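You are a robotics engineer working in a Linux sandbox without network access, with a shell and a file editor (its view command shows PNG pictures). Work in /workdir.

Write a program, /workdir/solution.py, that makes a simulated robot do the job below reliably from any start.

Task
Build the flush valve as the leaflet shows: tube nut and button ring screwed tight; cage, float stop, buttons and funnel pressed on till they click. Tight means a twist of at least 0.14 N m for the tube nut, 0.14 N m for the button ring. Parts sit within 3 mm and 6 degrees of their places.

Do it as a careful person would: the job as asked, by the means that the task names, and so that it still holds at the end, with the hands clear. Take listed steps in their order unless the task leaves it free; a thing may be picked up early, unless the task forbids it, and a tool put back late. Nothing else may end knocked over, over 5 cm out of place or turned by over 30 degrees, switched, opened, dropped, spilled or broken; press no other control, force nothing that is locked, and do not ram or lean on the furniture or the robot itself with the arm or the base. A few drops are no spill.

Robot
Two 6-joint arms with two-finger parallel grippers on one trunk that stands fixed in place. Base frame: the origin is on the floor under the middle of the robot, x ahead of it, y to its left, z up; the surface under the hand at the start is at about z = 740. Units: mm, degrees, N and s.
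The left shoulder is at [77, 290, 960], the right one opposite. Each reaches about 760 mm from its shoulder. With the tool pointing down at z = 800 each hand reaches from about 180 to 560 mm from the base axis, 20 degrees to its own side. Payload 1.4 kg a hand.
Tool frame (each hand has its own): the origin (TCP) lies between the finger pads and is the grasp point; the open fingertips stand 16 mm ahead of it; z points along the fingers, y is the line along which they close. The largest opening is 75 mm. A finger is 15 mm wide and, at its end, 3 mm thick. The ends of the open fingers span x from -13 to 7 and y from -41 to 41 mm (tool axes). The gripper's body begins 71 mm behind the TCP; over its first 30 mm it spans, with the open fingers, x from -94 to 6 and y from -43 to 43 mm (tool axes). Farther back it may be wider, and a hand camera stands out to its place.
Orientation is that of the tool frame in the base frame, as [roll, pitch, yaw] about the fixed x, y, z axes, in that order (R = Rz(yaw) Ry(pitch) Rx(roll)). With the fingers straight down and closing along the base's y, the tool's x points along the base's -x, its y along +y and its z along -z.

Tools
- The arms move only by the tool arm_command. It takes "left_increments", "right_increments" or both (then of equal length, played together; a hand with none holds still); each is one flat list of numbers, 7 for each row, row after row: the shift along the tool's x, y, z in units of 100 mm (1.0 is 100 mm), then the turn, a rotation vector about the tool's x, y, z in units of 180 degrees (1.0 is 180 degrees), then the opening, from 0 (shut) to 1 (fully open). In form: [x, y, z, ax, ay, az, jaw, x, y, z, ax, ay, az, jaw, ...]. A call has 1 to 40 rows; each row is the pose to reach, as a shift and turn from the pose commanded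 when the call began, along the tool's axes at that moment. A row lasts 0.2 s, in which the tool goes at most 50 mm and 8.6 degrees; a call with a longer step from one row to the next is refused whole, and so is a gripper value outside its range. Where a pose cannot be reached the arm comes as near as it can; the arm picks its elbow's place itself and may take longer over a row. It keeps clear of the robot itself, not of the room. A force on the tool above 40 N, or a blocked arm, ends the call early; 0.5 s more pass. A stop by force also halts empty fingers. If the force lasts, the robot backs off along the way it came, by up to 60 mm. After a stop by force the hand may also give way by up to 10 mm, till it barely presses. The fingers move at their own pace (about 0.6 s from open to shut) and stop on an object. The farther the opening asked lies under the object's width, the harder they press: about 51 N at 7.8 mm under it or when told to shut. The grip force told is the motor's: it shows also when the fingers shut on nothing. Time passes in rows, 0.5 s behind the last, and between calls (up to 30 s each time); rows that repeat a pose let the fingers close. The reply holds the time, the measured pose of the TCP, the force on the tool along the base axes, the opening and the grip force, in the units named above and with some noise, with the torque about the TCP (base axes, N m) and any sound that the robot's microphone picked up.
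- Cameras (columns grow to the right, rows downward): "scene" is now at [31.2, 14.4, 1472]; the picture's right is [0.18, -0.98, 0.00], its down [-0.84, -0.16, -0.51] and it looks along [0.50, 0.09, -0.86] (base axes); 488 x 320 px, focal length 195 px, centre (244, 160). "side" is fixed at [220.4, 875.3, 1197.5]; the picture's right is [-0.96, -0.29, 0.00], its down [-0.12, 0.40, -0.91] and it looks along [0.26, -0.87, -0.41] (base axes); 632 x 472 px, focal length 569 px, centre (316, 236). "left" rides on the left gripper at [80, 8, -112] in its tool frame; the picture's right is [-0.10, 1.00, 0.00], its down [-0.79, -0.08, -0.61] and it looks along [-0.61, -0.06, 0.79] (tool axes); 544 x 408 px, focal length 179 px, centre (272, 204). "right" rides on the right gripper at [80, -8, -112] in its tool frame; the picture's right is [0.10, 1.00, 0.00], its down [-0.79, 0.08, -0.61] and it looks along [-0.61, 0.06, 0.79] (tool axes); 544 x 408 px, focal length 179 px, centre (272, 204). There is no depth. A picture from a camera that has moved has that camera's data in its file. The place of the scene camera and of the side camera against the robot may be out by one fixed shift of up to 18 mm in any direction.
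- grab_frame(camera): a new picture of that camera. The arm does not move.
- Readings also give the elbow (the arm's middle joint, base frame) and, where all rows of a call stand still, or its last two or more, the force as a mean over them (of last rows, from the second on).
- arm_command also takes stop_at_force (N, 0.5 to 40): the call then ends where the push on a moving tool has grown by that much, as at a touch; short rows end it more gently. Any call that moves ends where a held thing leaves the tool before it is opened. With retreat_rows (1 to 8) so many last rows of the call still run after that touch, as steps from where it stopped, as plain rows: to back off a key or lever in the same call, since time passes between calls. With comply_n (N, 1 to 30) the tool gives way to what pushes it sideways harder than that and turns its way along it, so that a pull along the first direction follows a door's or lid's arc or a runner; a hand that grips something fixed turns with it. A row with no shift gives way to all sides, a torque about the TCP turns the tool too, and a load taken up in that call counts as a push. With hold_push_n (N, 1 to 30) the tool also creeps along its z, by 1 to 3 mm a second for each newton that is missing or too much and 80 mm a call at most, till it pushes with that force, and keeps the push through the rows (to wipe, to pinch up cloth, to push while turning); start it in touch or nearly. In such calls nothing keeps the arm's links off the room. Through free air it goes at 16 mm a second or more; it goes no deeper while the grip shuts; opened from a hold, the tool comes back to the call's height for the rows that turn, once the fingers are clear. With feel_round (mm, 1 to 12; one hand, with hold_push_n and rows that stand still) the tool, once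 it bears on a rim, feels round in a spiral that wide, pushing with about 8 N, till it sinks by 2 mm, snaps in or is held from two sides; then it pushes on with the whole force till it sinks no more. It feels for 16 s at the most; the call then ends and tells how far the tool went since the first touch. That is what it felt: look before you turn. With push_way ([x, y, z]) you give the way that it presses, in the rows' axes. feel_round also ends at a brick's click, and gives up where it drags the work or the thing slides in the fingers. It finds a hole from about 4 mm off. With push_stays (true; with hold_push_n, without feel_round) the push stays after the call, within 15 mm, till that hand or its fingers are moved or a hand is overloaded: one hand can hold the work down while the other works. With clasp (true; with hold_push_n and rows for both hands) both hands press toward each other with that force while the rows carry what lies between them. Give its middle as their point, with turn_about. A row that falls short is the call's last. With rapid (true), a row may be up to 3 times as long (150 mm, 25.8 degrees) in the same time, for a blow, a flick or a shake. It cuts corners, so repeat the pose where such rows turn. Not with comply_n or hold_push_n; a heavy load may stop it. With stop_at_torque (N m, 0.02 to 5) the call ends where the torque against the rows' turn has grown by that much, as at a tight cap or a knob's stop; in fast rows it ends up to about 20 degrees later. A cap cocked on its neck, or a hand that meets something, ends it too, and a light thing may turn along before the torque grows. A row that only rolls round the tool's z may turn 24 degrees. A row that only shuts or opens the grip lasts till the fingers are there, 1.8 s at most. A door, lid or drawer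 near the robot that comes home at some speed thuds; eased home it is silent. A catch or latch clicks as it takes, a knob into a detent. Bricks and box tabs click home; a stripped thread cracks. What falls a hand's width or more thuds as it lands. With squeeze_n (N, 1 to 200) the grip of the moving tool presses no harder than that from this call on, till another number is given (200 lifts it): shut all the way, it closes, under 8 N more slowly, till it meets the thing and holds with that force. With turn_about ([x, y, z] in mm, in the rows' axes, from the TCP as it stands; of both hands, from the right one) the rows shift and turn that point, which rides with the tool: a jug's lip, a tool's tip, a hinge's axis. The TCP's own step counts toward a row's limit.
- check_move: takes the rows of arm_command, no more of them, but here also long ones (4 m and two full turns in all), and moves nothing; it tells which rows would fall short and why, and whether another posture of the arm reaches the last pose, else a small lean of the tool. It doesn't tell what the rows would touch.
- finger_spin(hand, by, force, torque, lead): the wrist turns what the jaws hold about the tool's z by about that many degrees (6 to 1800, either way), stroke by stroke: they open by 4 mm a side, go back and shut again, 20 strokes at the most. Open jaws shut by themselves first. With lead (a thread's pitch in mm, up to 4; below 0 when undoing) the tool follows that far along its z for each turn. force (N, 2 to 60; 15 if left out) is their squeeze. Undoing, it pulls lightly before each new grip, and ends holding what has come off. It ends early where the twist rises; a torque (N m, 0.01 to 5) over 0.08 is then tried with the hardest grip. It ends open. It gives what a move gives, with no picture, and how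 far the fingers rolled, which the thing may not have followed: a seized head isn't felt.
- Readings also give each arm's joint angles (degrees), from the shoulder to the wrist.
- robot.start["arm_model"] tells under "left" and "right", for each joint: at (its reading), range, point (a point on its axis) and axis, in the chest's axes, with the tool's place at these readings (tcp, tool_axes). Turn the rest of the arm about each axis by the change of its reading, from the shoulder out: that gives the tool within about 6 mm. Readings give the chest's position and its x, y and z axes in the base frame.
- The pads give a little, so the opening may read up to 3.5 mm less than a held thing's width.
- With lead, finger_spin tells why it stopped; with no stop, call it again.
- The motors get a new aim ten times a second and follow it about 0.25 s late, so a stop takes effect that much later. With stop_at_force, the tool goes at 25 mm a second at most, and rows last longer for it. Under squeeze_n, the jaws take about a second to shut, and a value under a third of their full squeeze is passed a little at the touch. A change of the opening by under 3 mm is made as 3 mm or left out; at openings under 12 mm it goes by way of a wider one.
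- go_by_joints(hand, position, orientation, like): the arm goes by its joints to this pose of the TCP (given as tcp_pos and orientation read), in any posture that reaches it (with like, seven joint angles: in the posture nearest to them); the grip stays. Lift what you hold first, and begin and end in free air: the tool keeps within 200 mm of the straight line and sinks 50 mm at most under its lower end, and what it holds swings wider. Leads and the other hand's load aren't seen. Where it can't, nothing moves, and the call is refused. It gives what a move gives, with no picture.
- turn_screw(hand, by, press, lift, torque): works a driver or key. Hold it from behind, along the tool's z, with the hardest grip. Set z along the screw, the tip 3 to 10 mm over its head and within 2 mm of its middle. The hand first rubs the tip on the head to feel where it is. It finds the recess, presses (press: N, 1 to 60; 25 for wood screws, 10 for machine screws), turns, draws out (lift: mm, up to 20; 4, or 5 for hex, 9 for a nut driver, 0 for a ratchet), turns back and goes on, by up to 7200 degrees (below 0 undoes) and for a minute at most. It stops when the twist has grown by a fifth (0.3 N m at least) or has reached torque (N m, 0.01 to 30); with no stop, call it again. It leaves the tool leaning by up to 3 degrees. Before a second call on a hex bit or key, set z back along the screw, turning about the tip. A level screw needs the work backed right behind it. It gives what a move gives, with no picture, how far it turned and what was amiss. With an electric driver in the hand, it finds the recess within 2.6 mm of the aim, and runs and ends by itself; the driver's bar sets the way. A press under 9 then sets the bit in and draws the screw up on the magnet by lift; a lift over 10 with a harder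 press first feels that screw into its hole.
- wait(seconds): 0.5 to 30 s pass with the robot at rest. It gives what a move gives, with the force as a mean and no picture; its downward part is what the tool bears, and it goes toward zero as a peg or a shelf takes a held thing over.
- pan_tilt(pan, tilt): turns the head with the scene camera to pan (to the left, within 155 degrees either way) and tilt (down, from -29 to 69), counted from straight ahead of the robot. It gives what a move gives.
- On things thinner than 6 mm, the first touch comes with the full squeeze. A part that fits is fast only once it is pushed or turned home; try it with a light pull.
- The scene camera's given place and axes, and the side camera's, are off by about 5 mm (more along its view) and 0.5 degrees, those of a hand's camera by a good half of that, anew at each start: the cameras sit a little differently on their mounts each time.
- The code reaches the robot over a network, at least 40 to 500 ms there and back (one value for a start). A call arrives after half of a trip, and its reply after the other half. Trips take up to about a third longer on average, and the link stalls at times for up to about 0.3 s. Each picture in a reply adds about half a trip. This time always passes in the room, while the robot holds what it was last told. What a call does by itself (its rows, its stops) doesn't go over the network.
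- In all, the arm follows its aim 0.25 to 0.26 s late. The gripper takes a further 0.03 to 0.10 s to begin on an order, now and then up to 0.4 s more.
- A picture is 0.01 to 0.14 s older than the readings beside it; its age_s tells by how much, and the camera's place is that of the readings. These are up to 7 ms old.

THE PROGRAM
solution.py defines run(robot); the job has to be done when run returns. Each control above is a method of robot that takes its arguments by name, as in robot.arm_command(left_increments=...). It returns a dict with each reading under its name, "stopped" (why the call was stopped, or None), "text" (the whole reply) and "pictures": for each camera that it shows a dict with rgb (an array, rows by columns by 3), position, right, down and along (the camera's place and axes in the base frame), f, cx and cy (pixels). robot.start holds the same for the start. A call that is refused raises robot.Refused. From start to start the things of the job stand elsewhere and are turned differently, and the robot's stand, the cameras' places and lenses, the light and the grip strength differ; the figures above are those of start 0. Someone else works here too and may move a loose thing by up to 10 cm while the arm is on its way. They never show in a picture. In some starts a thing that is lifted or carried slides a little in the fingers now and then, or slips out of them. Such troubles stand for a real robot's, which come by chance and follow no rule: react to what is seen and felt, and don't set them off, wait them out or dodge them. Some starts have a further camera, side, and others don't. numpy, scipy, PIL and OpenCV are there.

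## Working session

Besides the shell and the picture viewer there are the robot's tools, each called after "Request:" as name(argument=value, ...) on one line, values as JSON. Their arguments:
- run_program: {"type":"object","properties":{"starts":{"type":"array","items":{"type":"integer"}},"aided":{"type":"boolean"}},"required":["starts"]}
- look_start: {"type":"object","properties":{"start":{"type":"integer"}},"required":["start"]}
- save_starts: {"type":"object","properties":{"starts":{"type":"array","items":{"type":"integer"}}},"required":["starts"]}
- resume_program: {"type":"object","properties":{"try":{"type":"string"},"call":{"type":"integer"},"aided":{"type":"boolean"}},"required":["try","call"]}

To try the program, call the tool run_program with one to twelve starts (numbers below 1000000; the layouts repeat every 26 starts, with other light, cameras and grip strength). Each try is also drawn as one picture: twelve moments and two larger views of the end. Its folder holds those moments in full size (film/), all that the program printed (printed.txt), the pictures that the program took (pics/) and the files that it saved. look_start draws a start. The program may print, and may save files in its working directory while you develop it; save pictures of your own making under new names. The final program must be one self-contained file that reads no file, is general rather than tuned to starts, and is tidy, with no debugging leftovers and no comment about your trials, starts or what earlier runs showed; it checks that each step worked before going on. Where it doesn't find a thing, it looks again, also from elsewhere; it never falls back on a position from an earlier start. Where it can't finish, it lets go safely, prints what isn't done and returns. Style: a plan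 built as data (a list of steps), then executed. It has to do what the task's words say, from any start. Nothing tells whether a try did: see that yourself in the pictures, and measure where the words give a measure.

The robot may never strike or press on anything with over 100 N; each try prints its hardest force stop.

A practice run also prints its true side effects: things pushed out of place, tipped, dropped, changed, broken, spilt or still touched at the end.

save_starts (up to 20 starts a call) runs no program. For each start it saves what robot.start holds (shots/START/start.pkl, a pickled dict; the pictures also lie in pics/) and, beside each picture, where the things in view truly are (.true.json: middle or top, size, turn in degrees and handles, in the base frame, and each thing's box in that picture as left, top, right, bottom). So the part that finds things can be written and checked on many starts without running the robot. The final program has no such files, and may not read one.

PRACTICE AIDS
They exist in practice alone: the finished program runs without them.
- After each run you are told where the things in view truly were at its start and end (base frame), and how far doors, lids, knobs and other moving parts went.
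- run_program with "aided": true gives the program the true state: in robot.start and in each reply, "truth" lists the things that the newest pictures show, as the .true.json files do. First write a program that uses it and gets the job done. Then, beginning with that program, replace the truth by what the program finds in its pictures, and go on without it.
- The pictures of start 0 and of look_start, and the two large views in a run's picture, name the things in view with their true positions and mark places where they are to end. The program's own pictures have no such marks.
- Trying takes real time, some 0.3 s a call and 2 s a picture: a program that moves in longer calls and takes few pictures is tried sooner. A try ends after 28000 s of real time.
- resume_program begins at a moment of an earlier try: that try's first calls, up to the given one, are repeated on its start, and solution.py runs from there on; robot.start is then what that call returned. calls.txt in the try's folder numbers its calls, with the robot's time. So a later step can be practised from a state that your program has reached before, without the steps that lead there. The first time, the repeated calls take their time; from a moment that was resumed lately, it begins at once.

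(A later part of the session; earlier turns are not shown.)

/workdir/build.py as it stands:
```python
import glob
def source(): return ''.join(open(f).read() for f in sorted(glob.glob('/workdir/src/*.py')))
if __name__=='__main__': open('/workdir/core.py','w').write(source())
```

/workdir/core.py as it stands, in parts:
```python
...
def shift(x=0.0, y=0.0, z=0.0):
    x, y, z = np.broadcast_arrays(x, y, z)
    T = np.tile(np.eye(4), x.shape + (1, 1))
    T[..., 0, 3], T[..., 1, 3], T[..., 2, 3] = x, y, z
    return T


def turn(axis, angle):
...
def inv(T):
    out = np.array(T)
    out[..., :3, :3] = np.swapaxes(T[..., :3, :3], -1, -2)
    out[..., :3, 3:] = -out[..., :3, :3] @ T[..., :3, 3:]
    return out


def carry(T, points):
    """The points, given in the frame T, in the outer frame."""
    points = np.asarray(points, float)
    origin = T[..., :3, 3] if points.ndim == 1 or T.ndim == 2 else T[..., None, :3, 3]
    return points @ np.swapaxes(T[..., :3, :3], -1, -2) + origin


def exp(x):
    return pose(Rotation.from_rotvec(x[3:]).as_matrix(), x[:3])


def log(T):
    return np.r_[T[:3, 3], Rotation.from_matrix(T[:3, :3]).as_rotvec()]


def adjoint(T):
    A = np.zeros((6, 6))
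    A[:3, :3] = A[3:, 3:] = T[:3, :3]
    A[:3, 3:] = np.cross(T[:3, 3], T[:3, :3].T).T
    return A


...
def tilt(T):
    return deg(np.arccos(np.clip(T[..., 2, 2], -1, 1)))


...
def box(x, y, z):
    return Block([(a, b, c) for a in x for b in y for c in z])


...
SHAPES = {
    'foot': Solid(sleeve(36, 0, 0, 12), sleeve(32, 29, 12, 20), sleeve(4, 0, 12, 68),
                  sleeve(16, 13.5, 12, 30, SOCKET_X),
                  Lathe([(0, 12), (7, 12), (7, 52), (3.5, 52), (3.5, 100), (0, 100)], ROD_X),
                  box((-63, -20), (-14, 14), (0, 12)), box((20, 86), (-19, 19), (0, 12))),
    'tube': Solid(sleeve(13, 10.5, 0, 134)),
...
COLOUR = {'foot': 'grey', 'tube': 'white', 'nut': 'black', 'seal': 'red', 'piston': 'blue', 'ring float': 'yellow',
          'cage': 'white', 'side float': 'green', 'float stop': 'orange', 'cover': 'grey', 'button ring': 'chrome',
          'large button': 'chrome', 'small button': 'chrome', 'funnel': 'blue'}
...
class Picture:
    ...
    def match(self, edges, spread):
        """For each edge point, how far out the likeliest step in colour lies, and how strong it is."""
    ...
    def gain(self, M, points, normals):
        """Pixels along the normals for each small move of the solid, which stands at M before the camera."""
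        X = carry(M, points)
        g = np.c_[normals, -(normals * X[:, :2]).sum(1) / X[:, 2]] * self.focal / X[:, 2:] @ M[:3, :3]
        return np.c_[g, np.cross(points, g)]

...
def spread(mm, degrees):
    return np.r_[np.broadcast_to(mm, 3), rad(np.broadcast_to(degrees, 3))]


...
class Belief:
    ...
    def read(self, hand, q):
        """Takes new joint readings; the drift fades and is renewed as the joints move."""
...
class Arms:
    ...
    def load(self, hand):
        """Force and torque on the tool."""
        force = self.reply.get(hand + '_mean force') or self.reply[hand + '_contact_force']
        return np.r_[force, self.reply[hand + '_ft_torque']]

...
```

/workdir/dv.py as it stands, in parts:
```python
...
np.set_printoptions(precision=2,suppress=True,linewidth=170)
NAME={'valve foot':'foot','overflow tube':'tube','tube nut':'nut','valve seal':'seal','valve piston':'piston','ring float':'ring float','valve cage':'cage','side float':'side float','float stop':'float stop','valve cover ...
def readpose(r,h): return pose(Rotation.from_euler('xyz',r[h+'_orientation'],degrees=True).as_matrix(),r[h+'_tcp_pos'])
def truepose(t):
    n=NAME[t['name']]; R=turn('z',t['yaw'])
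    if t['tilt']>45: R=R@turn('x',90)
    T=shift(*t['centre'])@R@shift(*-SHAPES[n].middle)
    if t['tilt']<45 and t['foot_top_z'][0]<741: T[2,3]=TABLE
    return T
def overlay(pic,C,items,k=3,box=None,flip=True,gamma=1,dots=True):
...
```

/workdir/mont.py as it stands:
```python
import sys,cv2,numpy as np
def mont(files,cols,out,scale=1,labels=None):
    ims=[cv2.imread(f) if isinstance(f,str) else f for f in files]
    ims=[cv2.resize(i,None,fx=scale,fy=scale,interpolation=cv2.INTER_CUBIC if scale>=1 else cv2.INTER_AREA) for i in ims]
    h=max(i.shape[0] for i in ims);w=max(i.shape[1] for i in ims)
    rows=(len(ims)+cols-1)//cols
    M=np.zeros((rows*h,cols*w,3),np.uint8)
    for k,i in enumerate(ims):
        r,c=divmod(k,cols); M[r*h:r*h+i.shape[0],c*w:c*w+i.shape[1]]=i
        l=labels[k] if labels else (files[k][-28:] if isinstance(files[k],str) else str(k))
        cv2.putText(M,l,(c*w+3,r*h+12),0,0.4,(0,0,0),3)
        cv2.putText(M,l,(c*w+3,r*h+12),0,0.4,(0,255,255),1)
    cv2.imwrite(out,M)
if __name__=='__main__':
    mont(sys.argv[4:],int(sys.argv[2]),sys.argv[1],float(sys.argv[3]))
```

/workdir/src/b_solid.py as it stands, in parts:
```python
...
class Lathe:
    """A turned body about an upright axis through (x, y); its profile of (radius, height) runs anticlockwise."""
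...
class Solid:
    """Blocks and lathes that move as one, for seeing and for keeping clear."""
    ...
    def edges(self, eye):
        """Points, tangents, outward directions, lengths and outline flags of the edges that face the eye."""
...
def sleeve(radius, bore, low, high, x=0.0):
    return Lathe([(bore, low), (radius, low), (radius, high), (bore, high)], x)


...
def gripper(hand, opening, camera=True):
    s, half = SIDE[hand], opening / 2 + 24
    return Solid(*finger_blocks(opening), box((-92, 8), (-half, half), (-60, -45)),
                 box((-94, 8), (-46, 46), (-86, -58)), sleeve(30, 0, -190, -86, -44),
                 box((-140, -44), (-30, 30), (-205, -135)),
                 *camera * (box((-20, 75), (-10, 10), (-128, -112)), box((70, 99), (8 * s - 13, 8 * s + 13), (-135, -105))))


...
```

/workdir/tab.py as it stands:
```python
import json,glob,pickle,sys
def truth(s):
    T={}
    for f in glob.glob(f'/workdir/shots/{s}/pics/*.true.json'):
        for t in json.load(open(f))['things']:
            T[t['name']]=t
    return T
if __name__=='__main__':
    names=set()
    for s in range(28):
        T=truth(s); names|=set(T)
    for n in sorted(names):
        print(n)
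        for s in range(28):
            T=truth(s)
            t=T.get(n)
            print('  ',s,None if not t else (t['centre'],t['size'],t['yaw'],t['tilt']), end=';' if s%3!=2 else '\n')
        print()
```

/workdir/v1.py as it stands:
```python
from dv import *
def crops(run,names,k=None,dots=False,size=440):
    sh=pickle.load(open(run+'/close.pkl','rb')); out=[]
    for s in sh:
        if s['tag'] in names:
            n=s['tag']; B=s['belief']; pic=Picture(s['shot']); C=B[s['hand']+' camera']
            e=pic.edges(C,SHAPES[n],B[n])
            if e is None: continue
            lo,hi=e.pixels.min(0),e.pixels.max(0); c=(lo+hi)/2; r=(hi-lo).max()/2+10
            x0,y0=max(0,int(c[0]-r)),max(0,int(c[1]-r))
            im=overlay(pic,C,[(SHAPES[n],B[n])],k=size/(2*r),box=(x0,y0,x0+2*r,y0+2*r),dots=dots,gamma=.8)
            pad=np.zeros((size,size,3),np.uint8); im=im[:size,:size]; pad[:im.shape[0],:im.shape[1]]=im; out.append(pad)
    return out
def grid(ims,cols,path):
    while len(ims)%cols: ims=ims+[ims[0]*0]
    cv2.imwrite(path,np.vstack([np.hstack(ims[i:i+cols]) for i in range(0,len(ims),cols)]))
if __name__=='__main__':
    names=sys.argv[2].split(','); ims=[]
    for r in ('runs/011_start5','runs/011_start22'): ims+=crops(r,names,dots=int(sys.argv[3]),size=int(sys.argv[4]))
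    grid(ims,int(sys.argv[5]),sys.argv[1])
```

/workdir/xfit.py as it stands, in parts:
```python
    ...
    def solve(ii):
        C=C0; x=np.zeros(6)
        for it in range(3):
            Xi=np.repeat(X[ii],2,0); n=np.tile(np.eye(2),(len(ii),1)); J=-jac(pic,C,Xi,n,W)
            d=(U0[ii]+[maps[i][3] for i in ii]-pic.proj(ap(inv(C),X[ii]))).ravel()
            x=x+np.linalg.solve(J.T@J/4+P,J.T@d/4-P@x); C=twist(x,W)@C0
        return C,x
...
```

View /workdir/v/a.png

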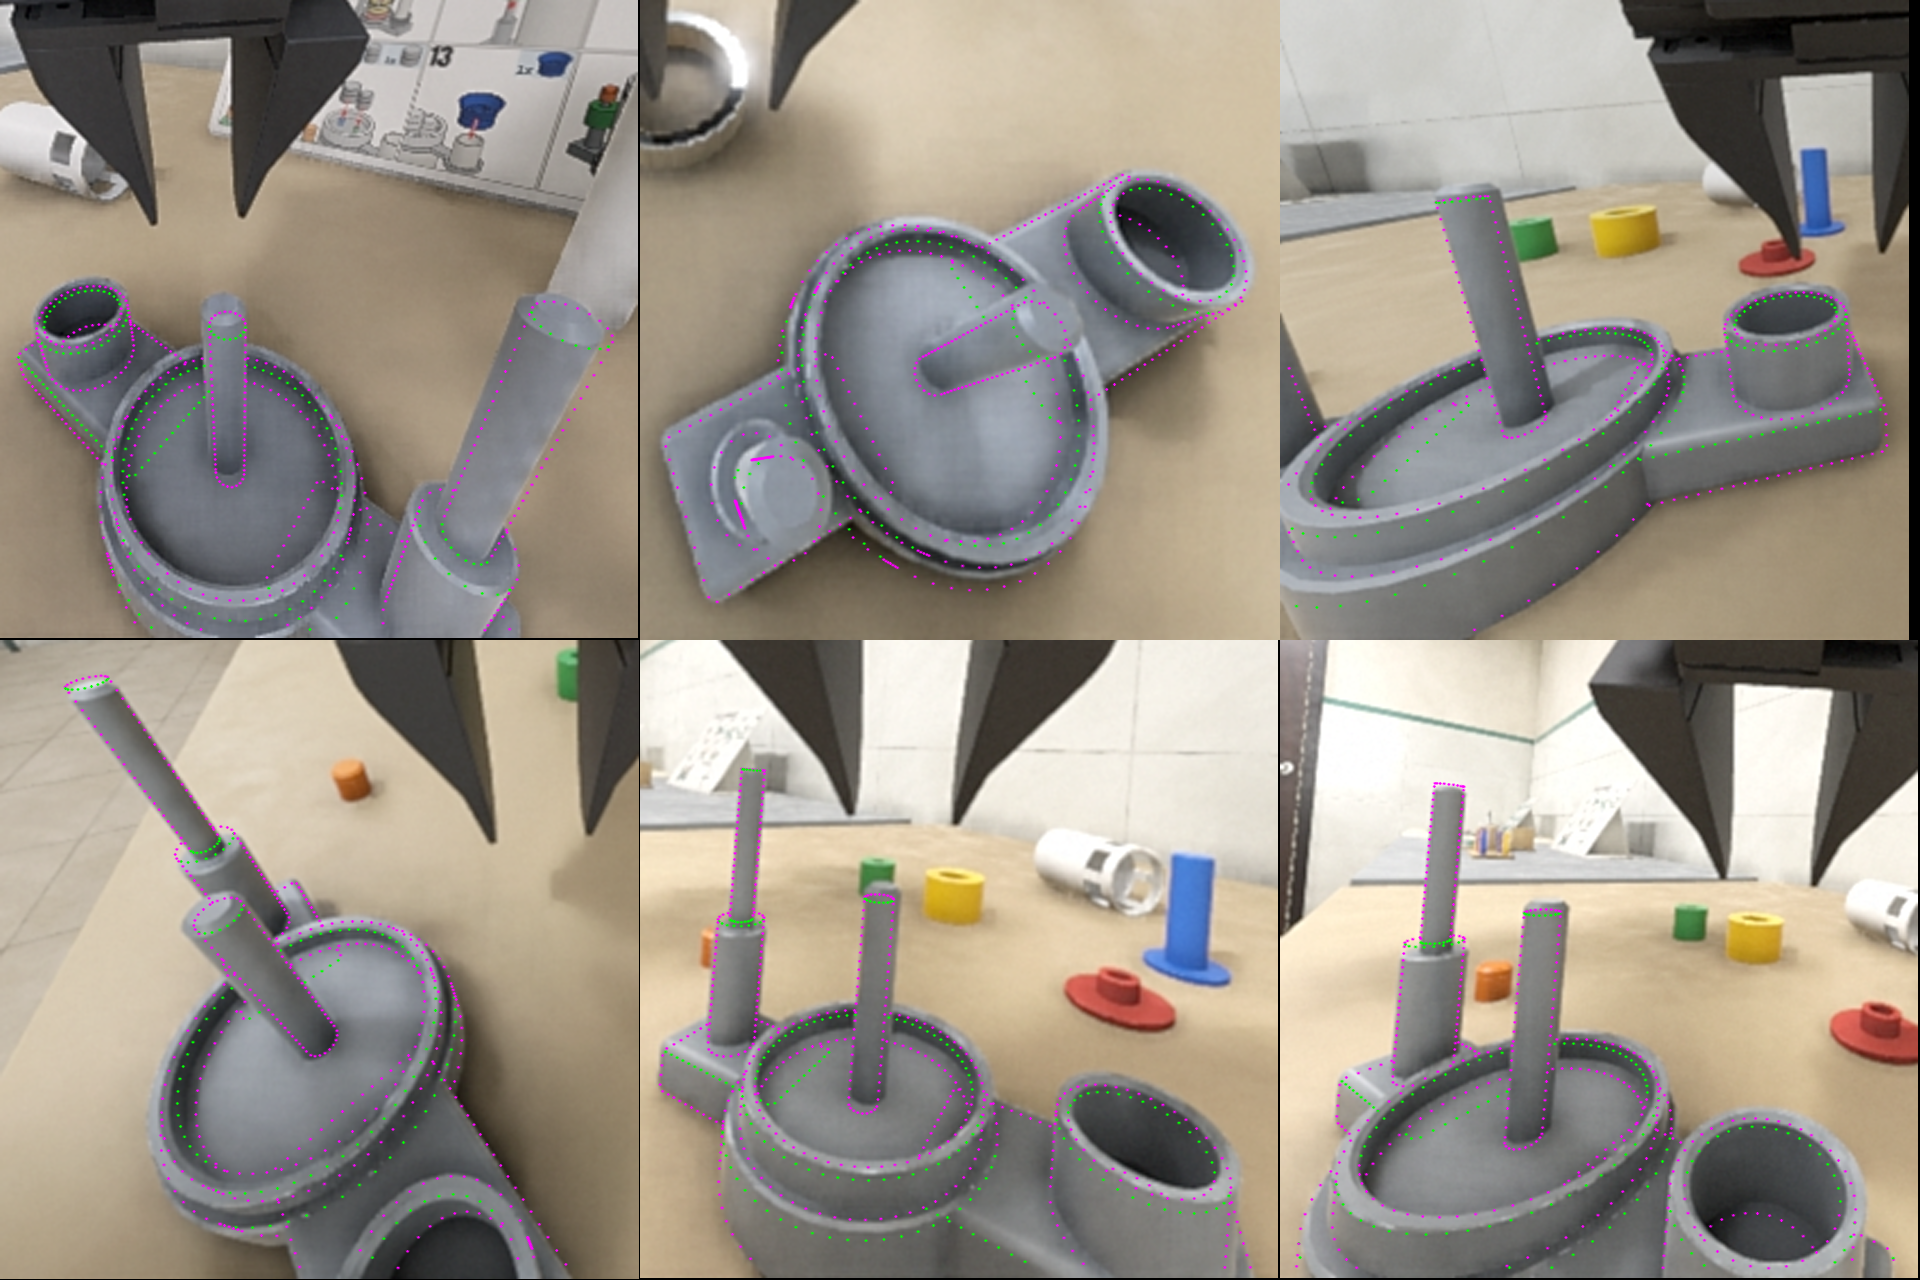

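View /workdir/v/b.png

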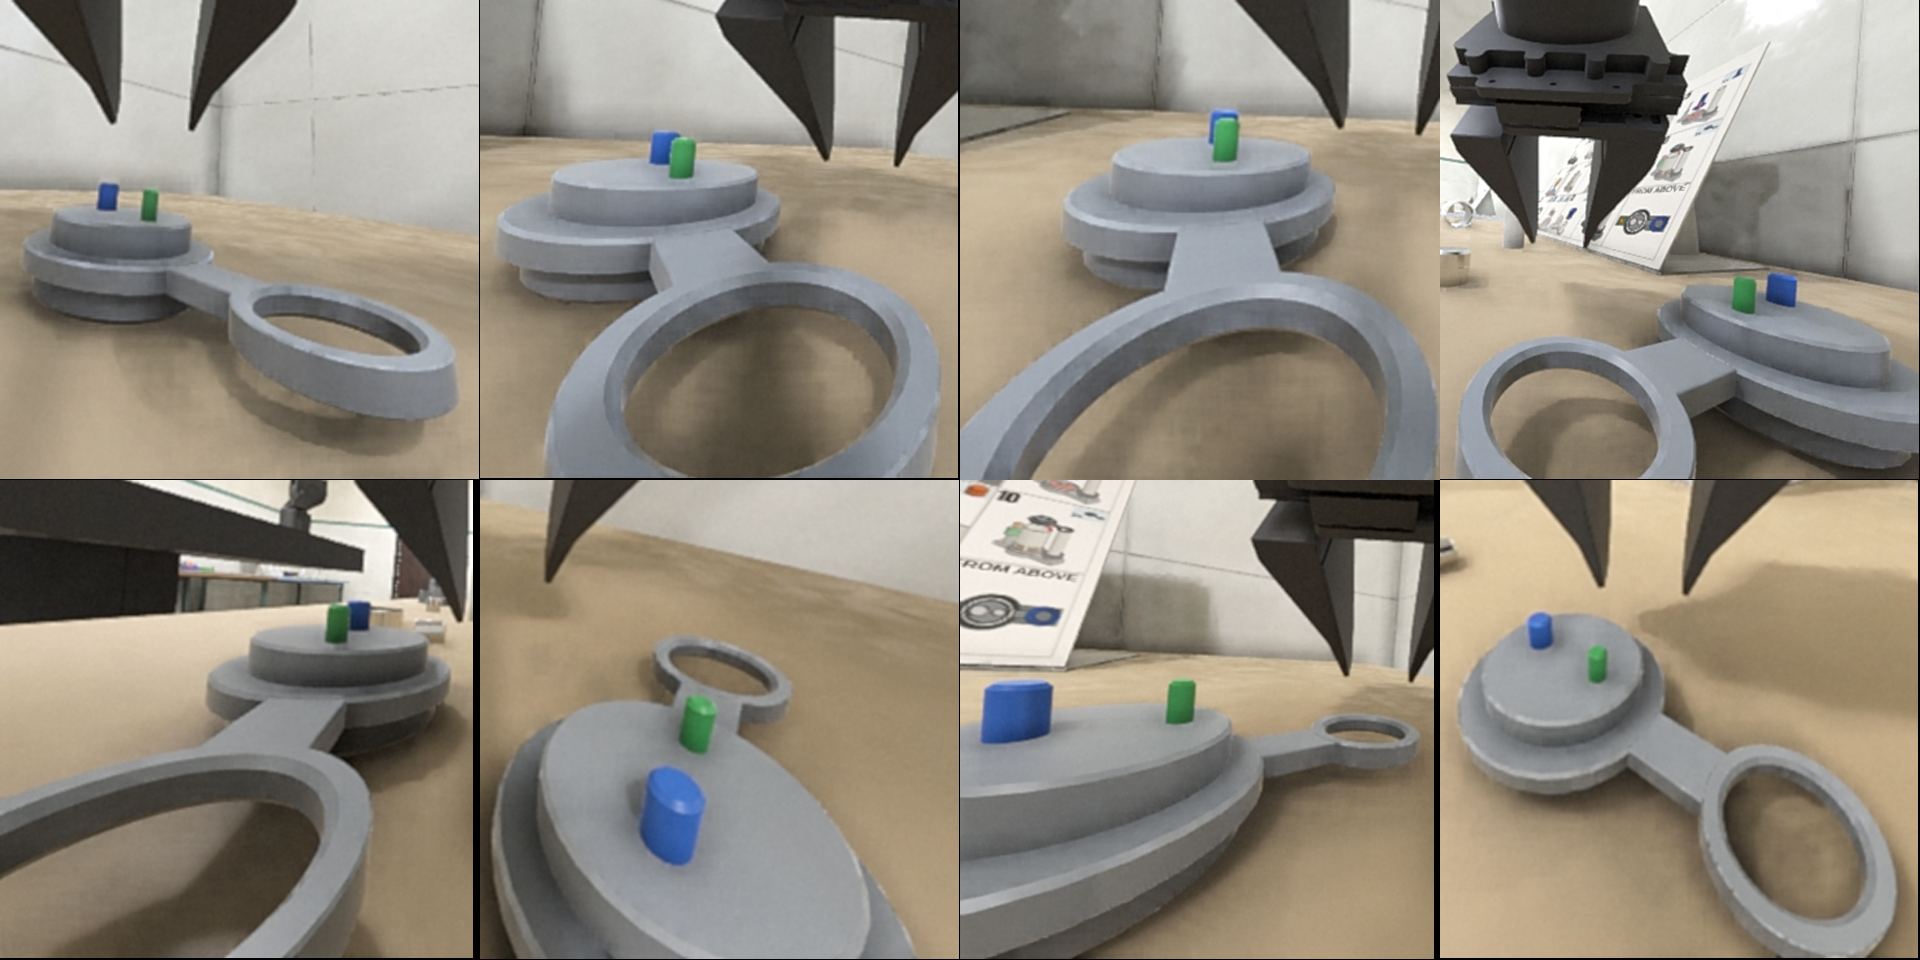

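```bash
cd /workdir && python3 v1.py v/a.png "seal,piston,cage,button ring,nut,small button,funnel,tube" 0 320 6
```

```text
(no output)
```

View /workdir/v/a.png

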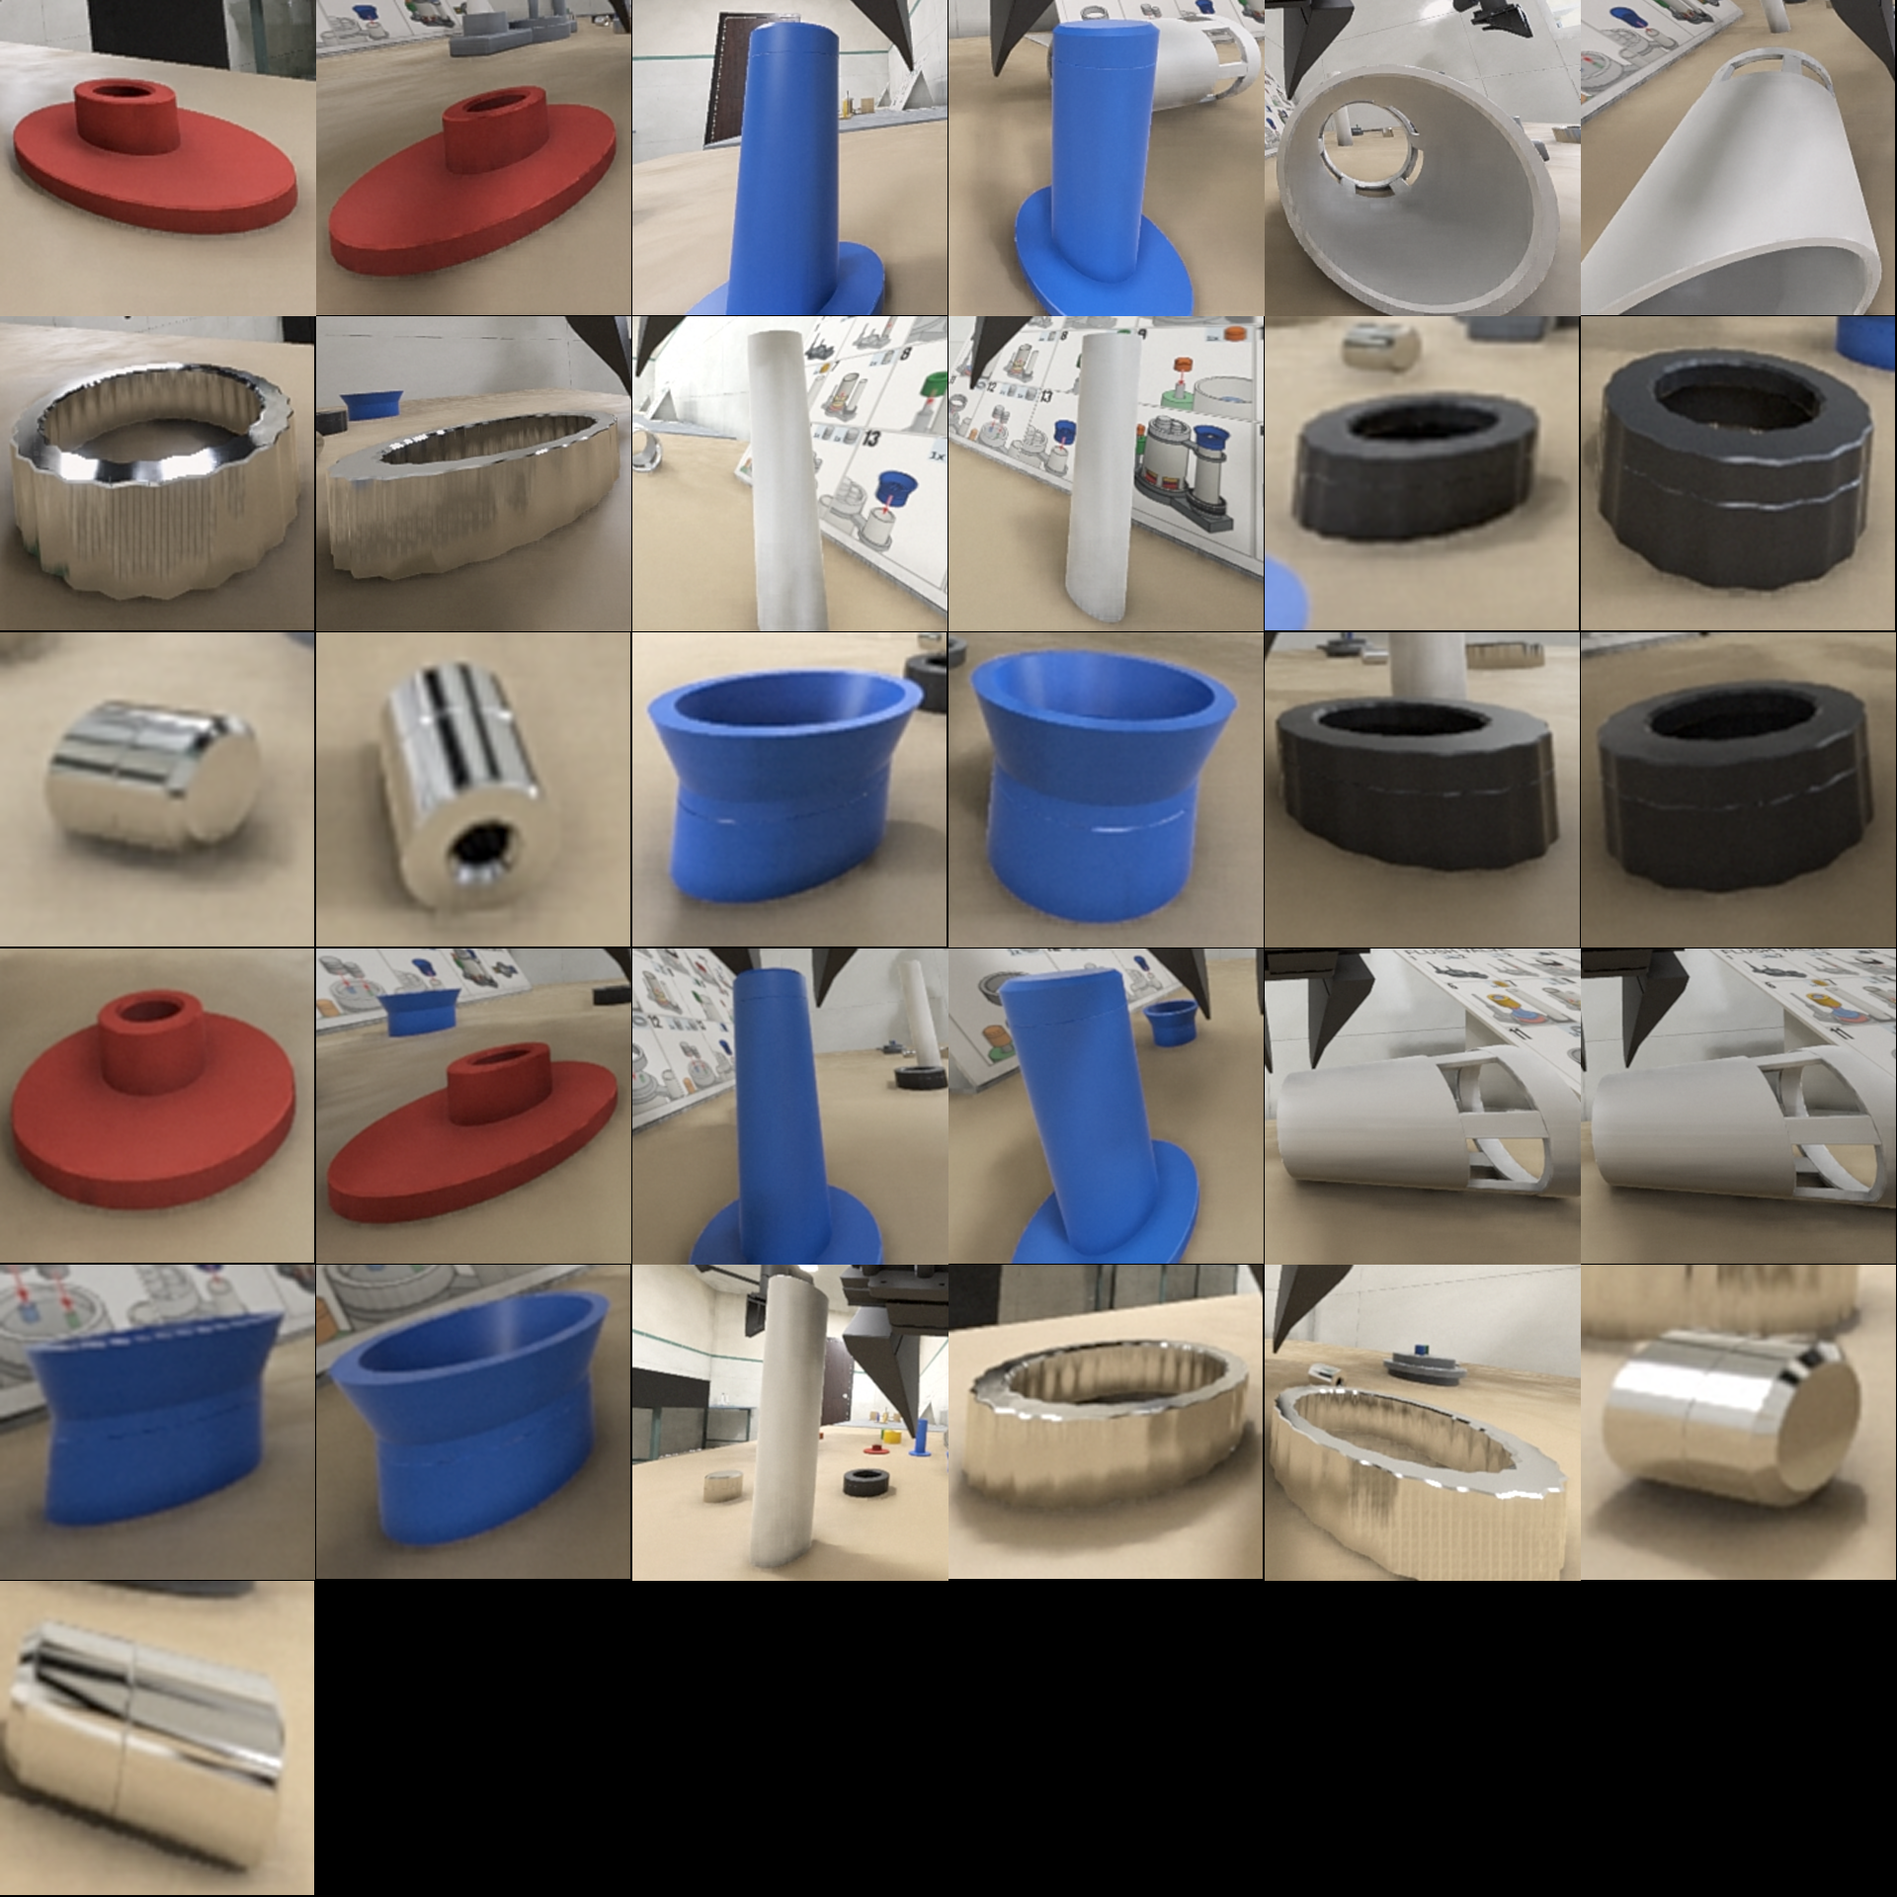

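```bash
cd /workdir && cat > fit.py <<'E'
from dv import *
from scipy.spatial import cKDTree
import tab,json,scipy.sparse as sp, scipy.sparse.linalg as spl
def post(r,lo,hi,c,x=0): return Lathe([(0,lo),(r,lo),(r,hi-c),(r-c,hi),(0,hi)],x)
DEF={
'foot':(dict(R=36,hb=14,Rw=33,hw=22,Ri=28.8,c=1.5,hf=14,rp=4,hp=70,sx=65,Rs=16,hs=30,ri=13.3,cs=1,fs=12,rx=-49,r1=6.5,h1=51,r2=3.5,h2=100,x0=-63,w0=14,t0=12,x1=86,w1=19,t1=12),
 lambda R,hb,Rw,hw,Ri,c,hf,rp,hp,sx,Rs,hs,ri,cs,fs,rx,r1,h1,r2,h2,x0,w0,t0,x1,w1,t1: Solid(Lathe([(0,0),(R,0),(R,hb),(Rw,hb),(Rw,hw),(Ri+c,hw),(Ri,hw-c),(Ri,hf),(rp,hf),(rp,hp-1),(rp-1,hp),(0,hp)]),
   Lathe([(ri,t1),(Rs,t1),(Rs,hs),(ri+cs,hs),(ri,hs-cs)],sx),Lathe([(0,t0),(r1,t0),(r1,h1),(r2,h1),(r2,h2-1),(r2-1,h2),(0,h2)],rx),box((x0,-25),(-w0,w0),(0,t0)),box((25,x1),(-w1,w1),(0,t1)))),
'tube':(dict(R=13,r=11,h=134),lambda R,r,h:Solid(Lathe([(r,0),(R,0),(R,h),(r,h)]))),
'nut':(dict(R=20.3,r=13.6,h=15),lambda R,r,h:Solid(Lathe([(16.5,0),(R,0),(R,h),(r,h),(r,10),(16.5,10)]))),
'seal':(dict(R=23.5,t=4,Rh=7.5,r=4.5,h=14),lambda R,t,Rh,r,h:Solid(Lathe([(r,0),(R,0),(R,t),(Rh,t),(Rh,h),(r,h)]))),
'piston':(dict(R=21.5,t=3,Rh=10,h=68,c=1.5),lambda R,t,Rh,h,c:Solid(Lathe([(0,0),(R,0),(R,t),(Rh,t),(Rh,h-c),(Rh-c,h),(0,h)]))),
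'ring float':(dict(R=21.5,r=11,h=30),lambda R,r,h:Solid(sleeve(R,r,0,h))),
'cage':(dict(R=28.4,r=26,h=100,w0=10,w1=30),lambda R,r,h,w0,w1:Solid(sleeve(R,r,0,w0),sleeve(R,r,w1,h))),
'side float':(dict(R=14.5,r=4.5,h=28),lambda R,r,h:Solid(sleeve(R,r,0,h))),
'float stop':(dict(R=7.7,h=17,c=1.5),lambda R,h,c:Solid(post(R,0,h,c))),
'cover':(dict(r0=25,c=2,z1=8,R=29,z2=14,rb=22.5,z3=22,ex=65,Re=17,re=14,e0=8,e1=13,bx=-8,br=3.5,gx=12,gr=2.5,h=31,w=7),
 lambda r0,c,z1,R,z2,rb,z3,ex,Re,re,e0,e1,bx,br,gx,gr,h,w:Solid(Lathe([(0,0),(r0-c,0),(r0,c),(r0,z1),(R,z1),(R,z2),(rb,z2),(rb,z3),(0,z3)]),sleeve(Re,re,e0,e1,ex),post(br,z3,h,.7,bx),post(gr,z3,h,.7,gx),box((24,50),(-w,w),(e0+.1,e1-.1)))),
'button ring':(dict(R=27.4,r=22.5,h=15),lambda R,r,h:Solid(sleeve(R,r,0,h))),
'large button':(dict(R=10.3,h=19,c=1.5),lambda R,h,c:Solid(post(R,0,h,c))),
'small button':(dict(R=7.5,h=19,c=1.5,m=3.7),lambda R,h,c,m:Solid(Lathe([(0,10),(m,10),(m,0),(R,0),(R,h-c),(R-c,h),(0,h)]))),
'funnel':(dict(R=16.2,z=14,Rt=20.5,rt=17.5,h=26),lambda R,z,Rt,rt,h:Solid(Lathe([(13.3,0),(R,0),(R,z),(Rt,h),(rt,h),(13.3,z)]))),
}
if __name__=='__main__':
    P={n:dict(d[0]) for n,d in DEF.items()}
    runs={s:pickle.load(open(f'runs/011_start{s}/close.pkl','rb')) for s in (5,22)}
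    pics=[];poses={}
    for s,sh in runs.items():
        for n,t in tab.truth(s).items():
            if n in NAME: poses[s,NAME[n]]=truepose(t)
        for x in sh:
            C=x['belief'][x['hand']+' camera']
            if x['tag']!='survey' and x['tag'] not in('cage','small button'): C=poses[s,x['tag']]@inv(x['belief'][x['tag']])@C
            pics.append(dict(s=s,tag=x['tag'],pic=Picture(x['shot']),C=C,C0=C,grip=(gripper(x['hand'],round(x['opening']),False),inv(x['belief'].local[x['hand']+' camera']))))
        for n,L in(('cage',100),('small button',19)):
            print(n,poses[s,n][:3,2],sh[-1]['belief'][n][:3,2])
    for s in runs:
        for n,L in(('cage',100),('small button',19)):
            if n in sys.argv[1:]: poses[s,n]=poses[s,n]@shift(z=L)@turn('x',180)
    poses0=dict(poses)
    idx={};N=0
    for k in poses: idx[k]=N;N+=6
    for i in range(len(pics)): idx[i]=N;N+=6
    for n in P:
        for p in P[n]: idx[n,p]=N;N+=1
        idx[n,'bias']=N;N+=1
    bias={n:0 for n in P}
    for it,sig in enumerate([4,4,3,3,2,2,1.5,1.2,1,1,1,1]):
        S={n:DEF[n][1](**P[n]) for n in P}; SP={(n,p):DEF[n][1](**{**P[n],p:P[n][p]+.002}) for n in P for p in P[n]}
        A=np.zeros((N,N));b=np.zeros(N);tot=[]
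        for i,x in enumerate(pics):
            pic,C,s=x['pic'],x['C'],x['s']
            for n in P:
                T=poses[s,n]; e=pic.edges(C,S[n],T,[(S[m],poses[s,m]) for m in P if m!=n]+[(x['grip'][0],C@x['grip'][1])])
                if e is None or e.size<12: continue
                off,st=pic.match(e,sig); M=inv(C)@T; G=pic.gain(M,e.points,e.normals); eye=carry(inv(T),C[:3,3])
                cols=list(range(idx[s,n],idx[s,n]+6))+list(range(idx[i],idx[i]+6)); J=[G,-G@adjoint(inv(M))]
                for p in P[n]:
                    Q=SP[n,p].edges(eye)[0]; d,j=cKDTree(Q).query(e.points); D=(Q[j]-e.points)/.002*(d<.02)[:,None]
                    J.append((G[:,:3]*D).sum(1)[:,None]); cols.append(idx[n,p])
                J.append(1.0*e.outline[:,None]); cols.append(idx[n,'bias']); J=np.hstack(J); r=off-bias[n]*e.outline
                w=e.weight/e.length.clip(2)*st/(st+15)/(1+(r/(.5*sig))**2)/.5**2; w/=1+w.sum()/1500
                if COLOUR[n]=='chrome': w*=.4
                A[np.ix_(cols,cols)]+=J.T*w@J; b[cols]+=J.T*w@r; tot+=list(abs(r[st>0]))
        for k,T in poses.items():
            T0=poses0[k]; lying=tilt(T0)>45; sg=spread([.3,.3,.02],[.02,.02,.3]) if not lying else spread([.5,.5,.3],[.5,.5,.5])
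            cen=carry(T0,SHAPES[k[1]].middle) if lying else T0[:3,3]
            W=adjoint(inv(shift(*cen))@T0)/sg[:,None]; sl=slice(idx[k],idx[k]+6); A[sl,sl]+=W.T@W; b[sl]-=W.T@W@log(inv(T0)@T)
        for i,x in enumerate(pics):
            sl=slice(idx[i],idx[i]+6); W=np.diag(1/spread(3,1)**2); A[sl,sl]+=W; b[sl]-=W@log(inv(x['C0'])@x['C'])
        for n in P:
            for p in P[n]:
                j=idx[n,p]; sg=(.3 if p in('h','h2') or (p=='R') else 2) if it>1 else .05; A[j,j]+=1/sg**2; b[j]-=(P[n][p]-DEF[n][0][p])/sg**2
            j=idx[n,'bias']; A[j,j]+=1/.1**2; b[j]-=bias[n]/.1**2
        dx=np.linalg.solve(A,b)
        for k in poses: poses[k]=poses[k]@exp(dx[idx[k]:idx[k]+6])
        for i,x in enumerate(pics): x['C']=x['C']@exp(dx[idx[i]:idx[i]+6])
        for n in P:
            for p in P[n]: P[n][p]+=dx[idx[n,p]]
            bias[n]+=dx[idx[n,'bias']]
        print(it,np.median(tot).round(2),flush=True)
    sd=np.sqrt(np.diag(np.linalg.inv(A)))
    for n in P: print(n,' '.join('%s=%.2f%s'%(p,v,'?' if sd[idx[n,p]]>.25 else '') for p,v in P[n].items()),'bias %.2f'%bias[n])
    pickle.dump((P,poses,[(x['s'],x['tag'],x['C']) for x in pics]),open('fit.pkl','wb'))
E
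time python3 fit.py; python3 v1.py v/a.png "cage,small button" 1 400 4
```

```text
cage [-0.12  0.99  0.  ] [-0.13  0.99 -0.  ]
small button [0.47 0.88 0.  ] [ 0.48  0.88 -0.  ]
cage [0.39 0.92 0.  ] [0.4  0.92 0.  ]
small button [-0.07  1.    0.  ] [-0.09  1.    0.  ]
0 0.81
1 0.61
2 0.51
3 0.46
4 0.39
5 0.37
6 0.34
7 0.31
8 0.3
9 0.29
10 0.29
11 0.29
foot R=35.89 hb=14.72 Rw=33.10 hw=22.74 Ri=29.41 c=0.06 hf=16.05 rp=4.96 hp=71.63 sx=64.14 Rs=16.37 hs=32.95 ri=13.16 cs=0.12 fs=12.00? rx=-49.99 r1=7.94 h1=49.97 r2=3.98 h2=99.73 x0=-65.68 w0=14.41 t0=14.74 x1=83.08 w1=18.49 t1=14.72 bias -0.13
tube R=12.98 r=9.14 h=133.82 bias 0.02
nut R=21.07 r=13.13 h=14.71 bias -0.30
seal R=23.96 t=3.52 Rh=9.47 r=5.29 h=13.53 bias -0.16
piston R=22.03 t=3.62 Rh=10.98 h=67.84 c=1.46 bias -0.31
ring float R=21.83 r=11.59 h=29.68 bias -0.03
cage R=28.93 r=26.45 h=99.79 w0=9.90 w1=29.93 bias 0.02
side float R=14.76 r=4.45 h=27.67 bias -0.18
float stop R=7.93 h=16.91 c=1.56 bias -0.18
cover r0=25.15 c=0.66 z1=7.49 R=28.93 z2=13.30 rb=21.94 z3=21.31 ex=64.26 Re=17.99 re=14.43 e0=7.64 e1=13.38 bx=-9.71 br=3.40 gx=11.93 gr=2.49 h=30.77 w=7.02 bias -0.20
button ring R=28.05 r=22.63 h=14.64 bias -0.04
large button R=10.41 h=18.76 c=1.50 bias -0.06
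small button R=7.65 h=18.56 c=1.69 m=4.34 bias -0.06
funnel R=16.38 z=14.56 Rt=20.94 rt=17.66 h=25.74 bias -0.25
real	0m42.489s
user	0m42.113s
sys	0m0.327s
```

View /workdir/v/a.png

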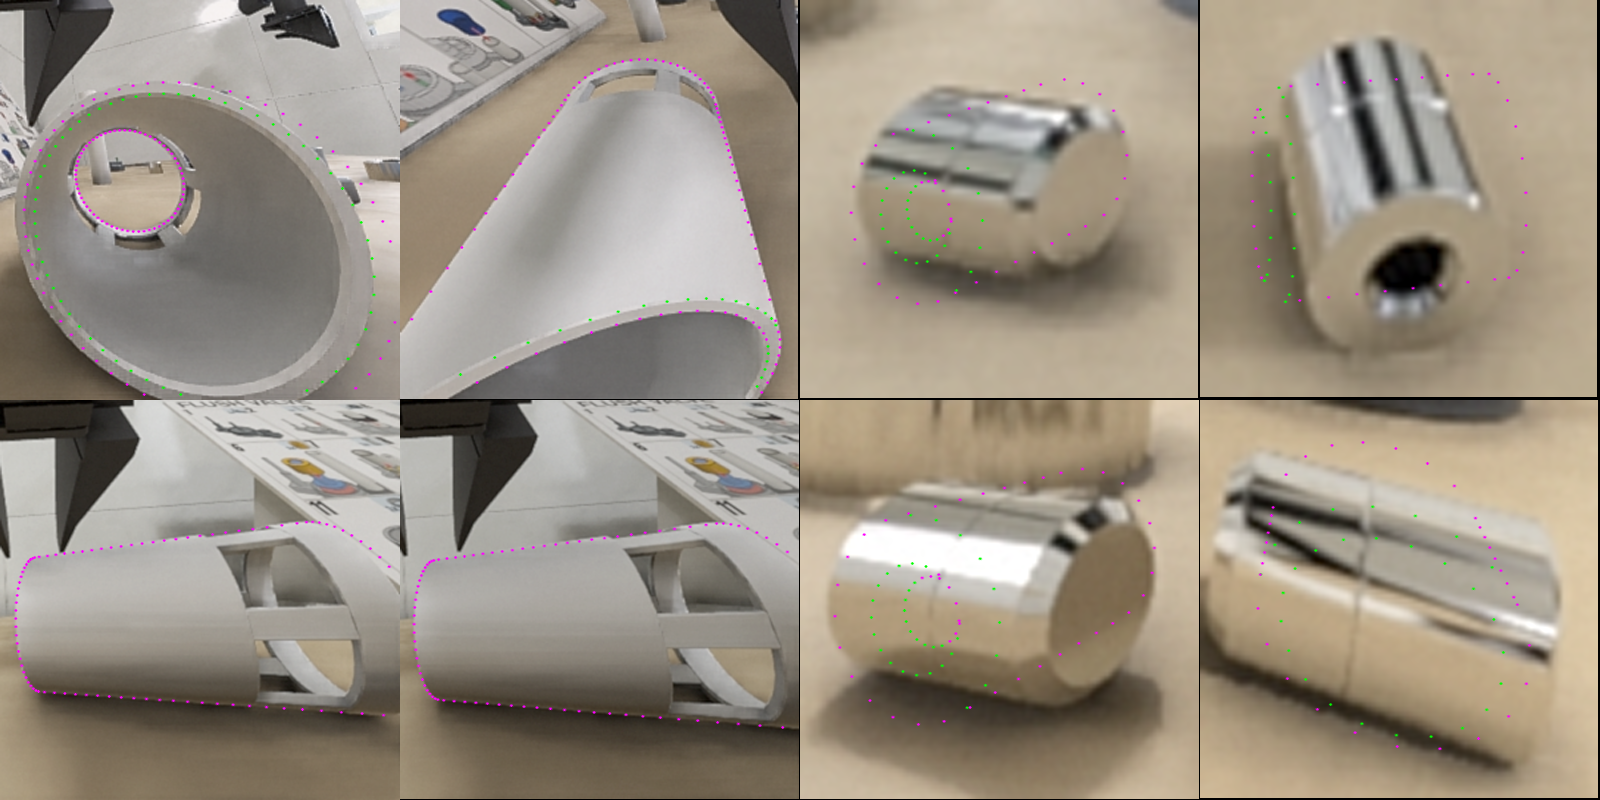

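```bash
cd /workdir && python3 - <<'E'
s=open('dv.py').read()
s=s.replace("if t['tilt']>45: R=R@turn('x',90)","if t['tilt']>45: R=R@turn('x',90) if n=='cage' else R@turn('y',90)")
open('dv.py','w').write(s)
s=open('fit.py').read()
s=s.replace("R=36,hb=14,Rw=33,hw=22,Ri=28.8,c=1.5,hf=14,rp=4,hp=70,sx=65,Rs=16,hs=30,ri=13.3,cs=1,fs=12,rx=-49,r1=6.5,h1=51,r2=3.5,h2=100,x0=-63,w0=14,t0=12,x1=86,w1=19,t1=12","R=36,hb=15,Rw=33,hw=23,Ri=29.3,c=.3,hf=15.5,rp=5,hp=72,sx=64,Rs=16.5,hs=33,ri=13.2,cs=.3,fs=12,rx=-50,r1=8,h1=50,r2=4,h2=100,x0=-66,w0=15,t0=14.8,x1=84,w1=19,t1=14.8")
s=s.replace("R=13,r=11,h=134","R=13,r=10,h=134").replace("R=20.3,r=13.6","R=20.8,r=13.3").replace("R=23.5,t=4,Rh=7.5,r=4.5","R=24,t=4,Rh=9.5,r=5.3").replace("R=21.5,t=3,Rh=10","R=22,t=4,Rh=11").replace("R=21.5,r=11,","R=22,r=11.5,").replace("R=28.4,r=26","R=29,r=26.5").replace("R=14.5,r=4.5","R=15,r=4.5").replace("R=7.7,h=17","R=8,h=17").replace("rb=22.5,z3=22,ex=65,Re=17,re=14","rb=22,z3=22,ex=64,Re=18,re=14.4").replace("bx=-8","bx=-10").replace("R=27.4","R=28").replace("R=10.3","R=10.5").replace("R=16.2,z=14,Rt=20.5","R=16.5,z=15,Rt=21")
open('fit.py','w').write(s)
E
sed -i "s/poses\[s,NAME\[n\]\]=truepose(t)/poses[s,NAME[n]]=shift(*(turn('z',t['yaw'])[:3,0]*(2.5 if NAME[n]=='foot' else 0)))@truepose(t)/" fit.py
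python3 fit.py | tail -14; cat > v2.py <<'E'
from fit import *
from v1 import grid
P,poses,cams=pickle.load(open('fit.pkl','rb')); S={n:DEF[n][1](**P[n]) for n in P}
sh=[x for s in (5,22) for x in pickle.load(open(f'runs/011_start{s}/close.pkl','rb'))]
size=int(sys.argv[3]);out=[]
for x,(s,n,C) in zip(sh,cams):
    if n in sys.argv[1].split(','):
        pic=Picture(x['shot']); e=pic.edges(C,S[n],poses[s,n]); lo,hi=e.pixels.min(0),e.pixels.max(0); c=(lo+hi)/2; r=(hi-lo).max()/2+6
        x0,y0=max(0,int(c[0]-r)),max(0,int(c[1]-r))
        im=overlay(pic,C,[(S[n],poses[s,n])],k=size/(2*r),box=(x0,y0,x0+2*r,y0+2*r),gamma=.8); pad=np.zeros((size,size,3),np.uint8); im=im[:size,:size]; pad[:im.shape[0],:im.shape[1]]=im; out.append(pad)
if sys.argv[2]!='all': out=[out[int(i)] for i in sys.argv[2].split(',')]
grid(out,int(sys.argv[4]),sys.argv[5])
E
python3 v2.py foot 2,7,10,11 900 2 v/a.png;  python3 v2.py "cover,small button" 0,1,3,4,5,8,10,11 480 4 v/b.png
```

```text
foot R=35.90 hb=15.71 Rw=33.09 hw=22.84 Ri=29.38 c=0.09 hf=16.09 rp=4.98 hp=71.75 sx=64.01 Rs=16.45 hs=33.38 ri=13.02 cs=0.38 fs=12.00? rx=-50.01 r1=7.97 h1=49.86 r2=4.00 h2=99.74 x0=-65.79 w0=14.43 t0=14.77 x1=82.73 w1=18.54 t1=15.44 bias -0.18
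tube R=12.98 r=9.09 h=133.79 bias 0.01
nut R=21.07 r=13.18 h=14.73 bias -0.31
seal R=23.97 t=3.52 Rh=9.47 r=5.28 h=13.53 bias -0.17
piston R=22.04 t=3.64 Rh=10.98 h=67.83 c=1.46 bias -0.31
ring float R=21.86 r=11.58 h=29.73 bias -0.05
cage R=28.83 r=26.61 h=99.49 w0=9.22 w1=29.82 bias 0.08
side float R=14.81 r=4.37 h=27.72 bias -0.22
float stop R=7.94 h=16.92 c=1.56 bias -0.19
cover r0=25.15 c=0.75 z1=7.59 R=28.94 z2=13.35 rb=21.86 z3=21.49 ex=64.13 Re=18.03 re=14.39 e0=7.74 e1=13.40 bx=-9.78 br=3.42 gx=12.14 gr=2.44 h=30.65 w=7.01 bias -0.19
button ring R=28.06 r=22.63 h=14.65 bias -0.05
large button R=10.42 h=18.79 c=1.50 bias -0.08
small button R=7.29 h=18.87 c=0.26 m=6.22 bias -0.11
funnel R=16.38 z=14.55 Rt=20.95 rt=17.66 h=25.74 bias -0.25
```

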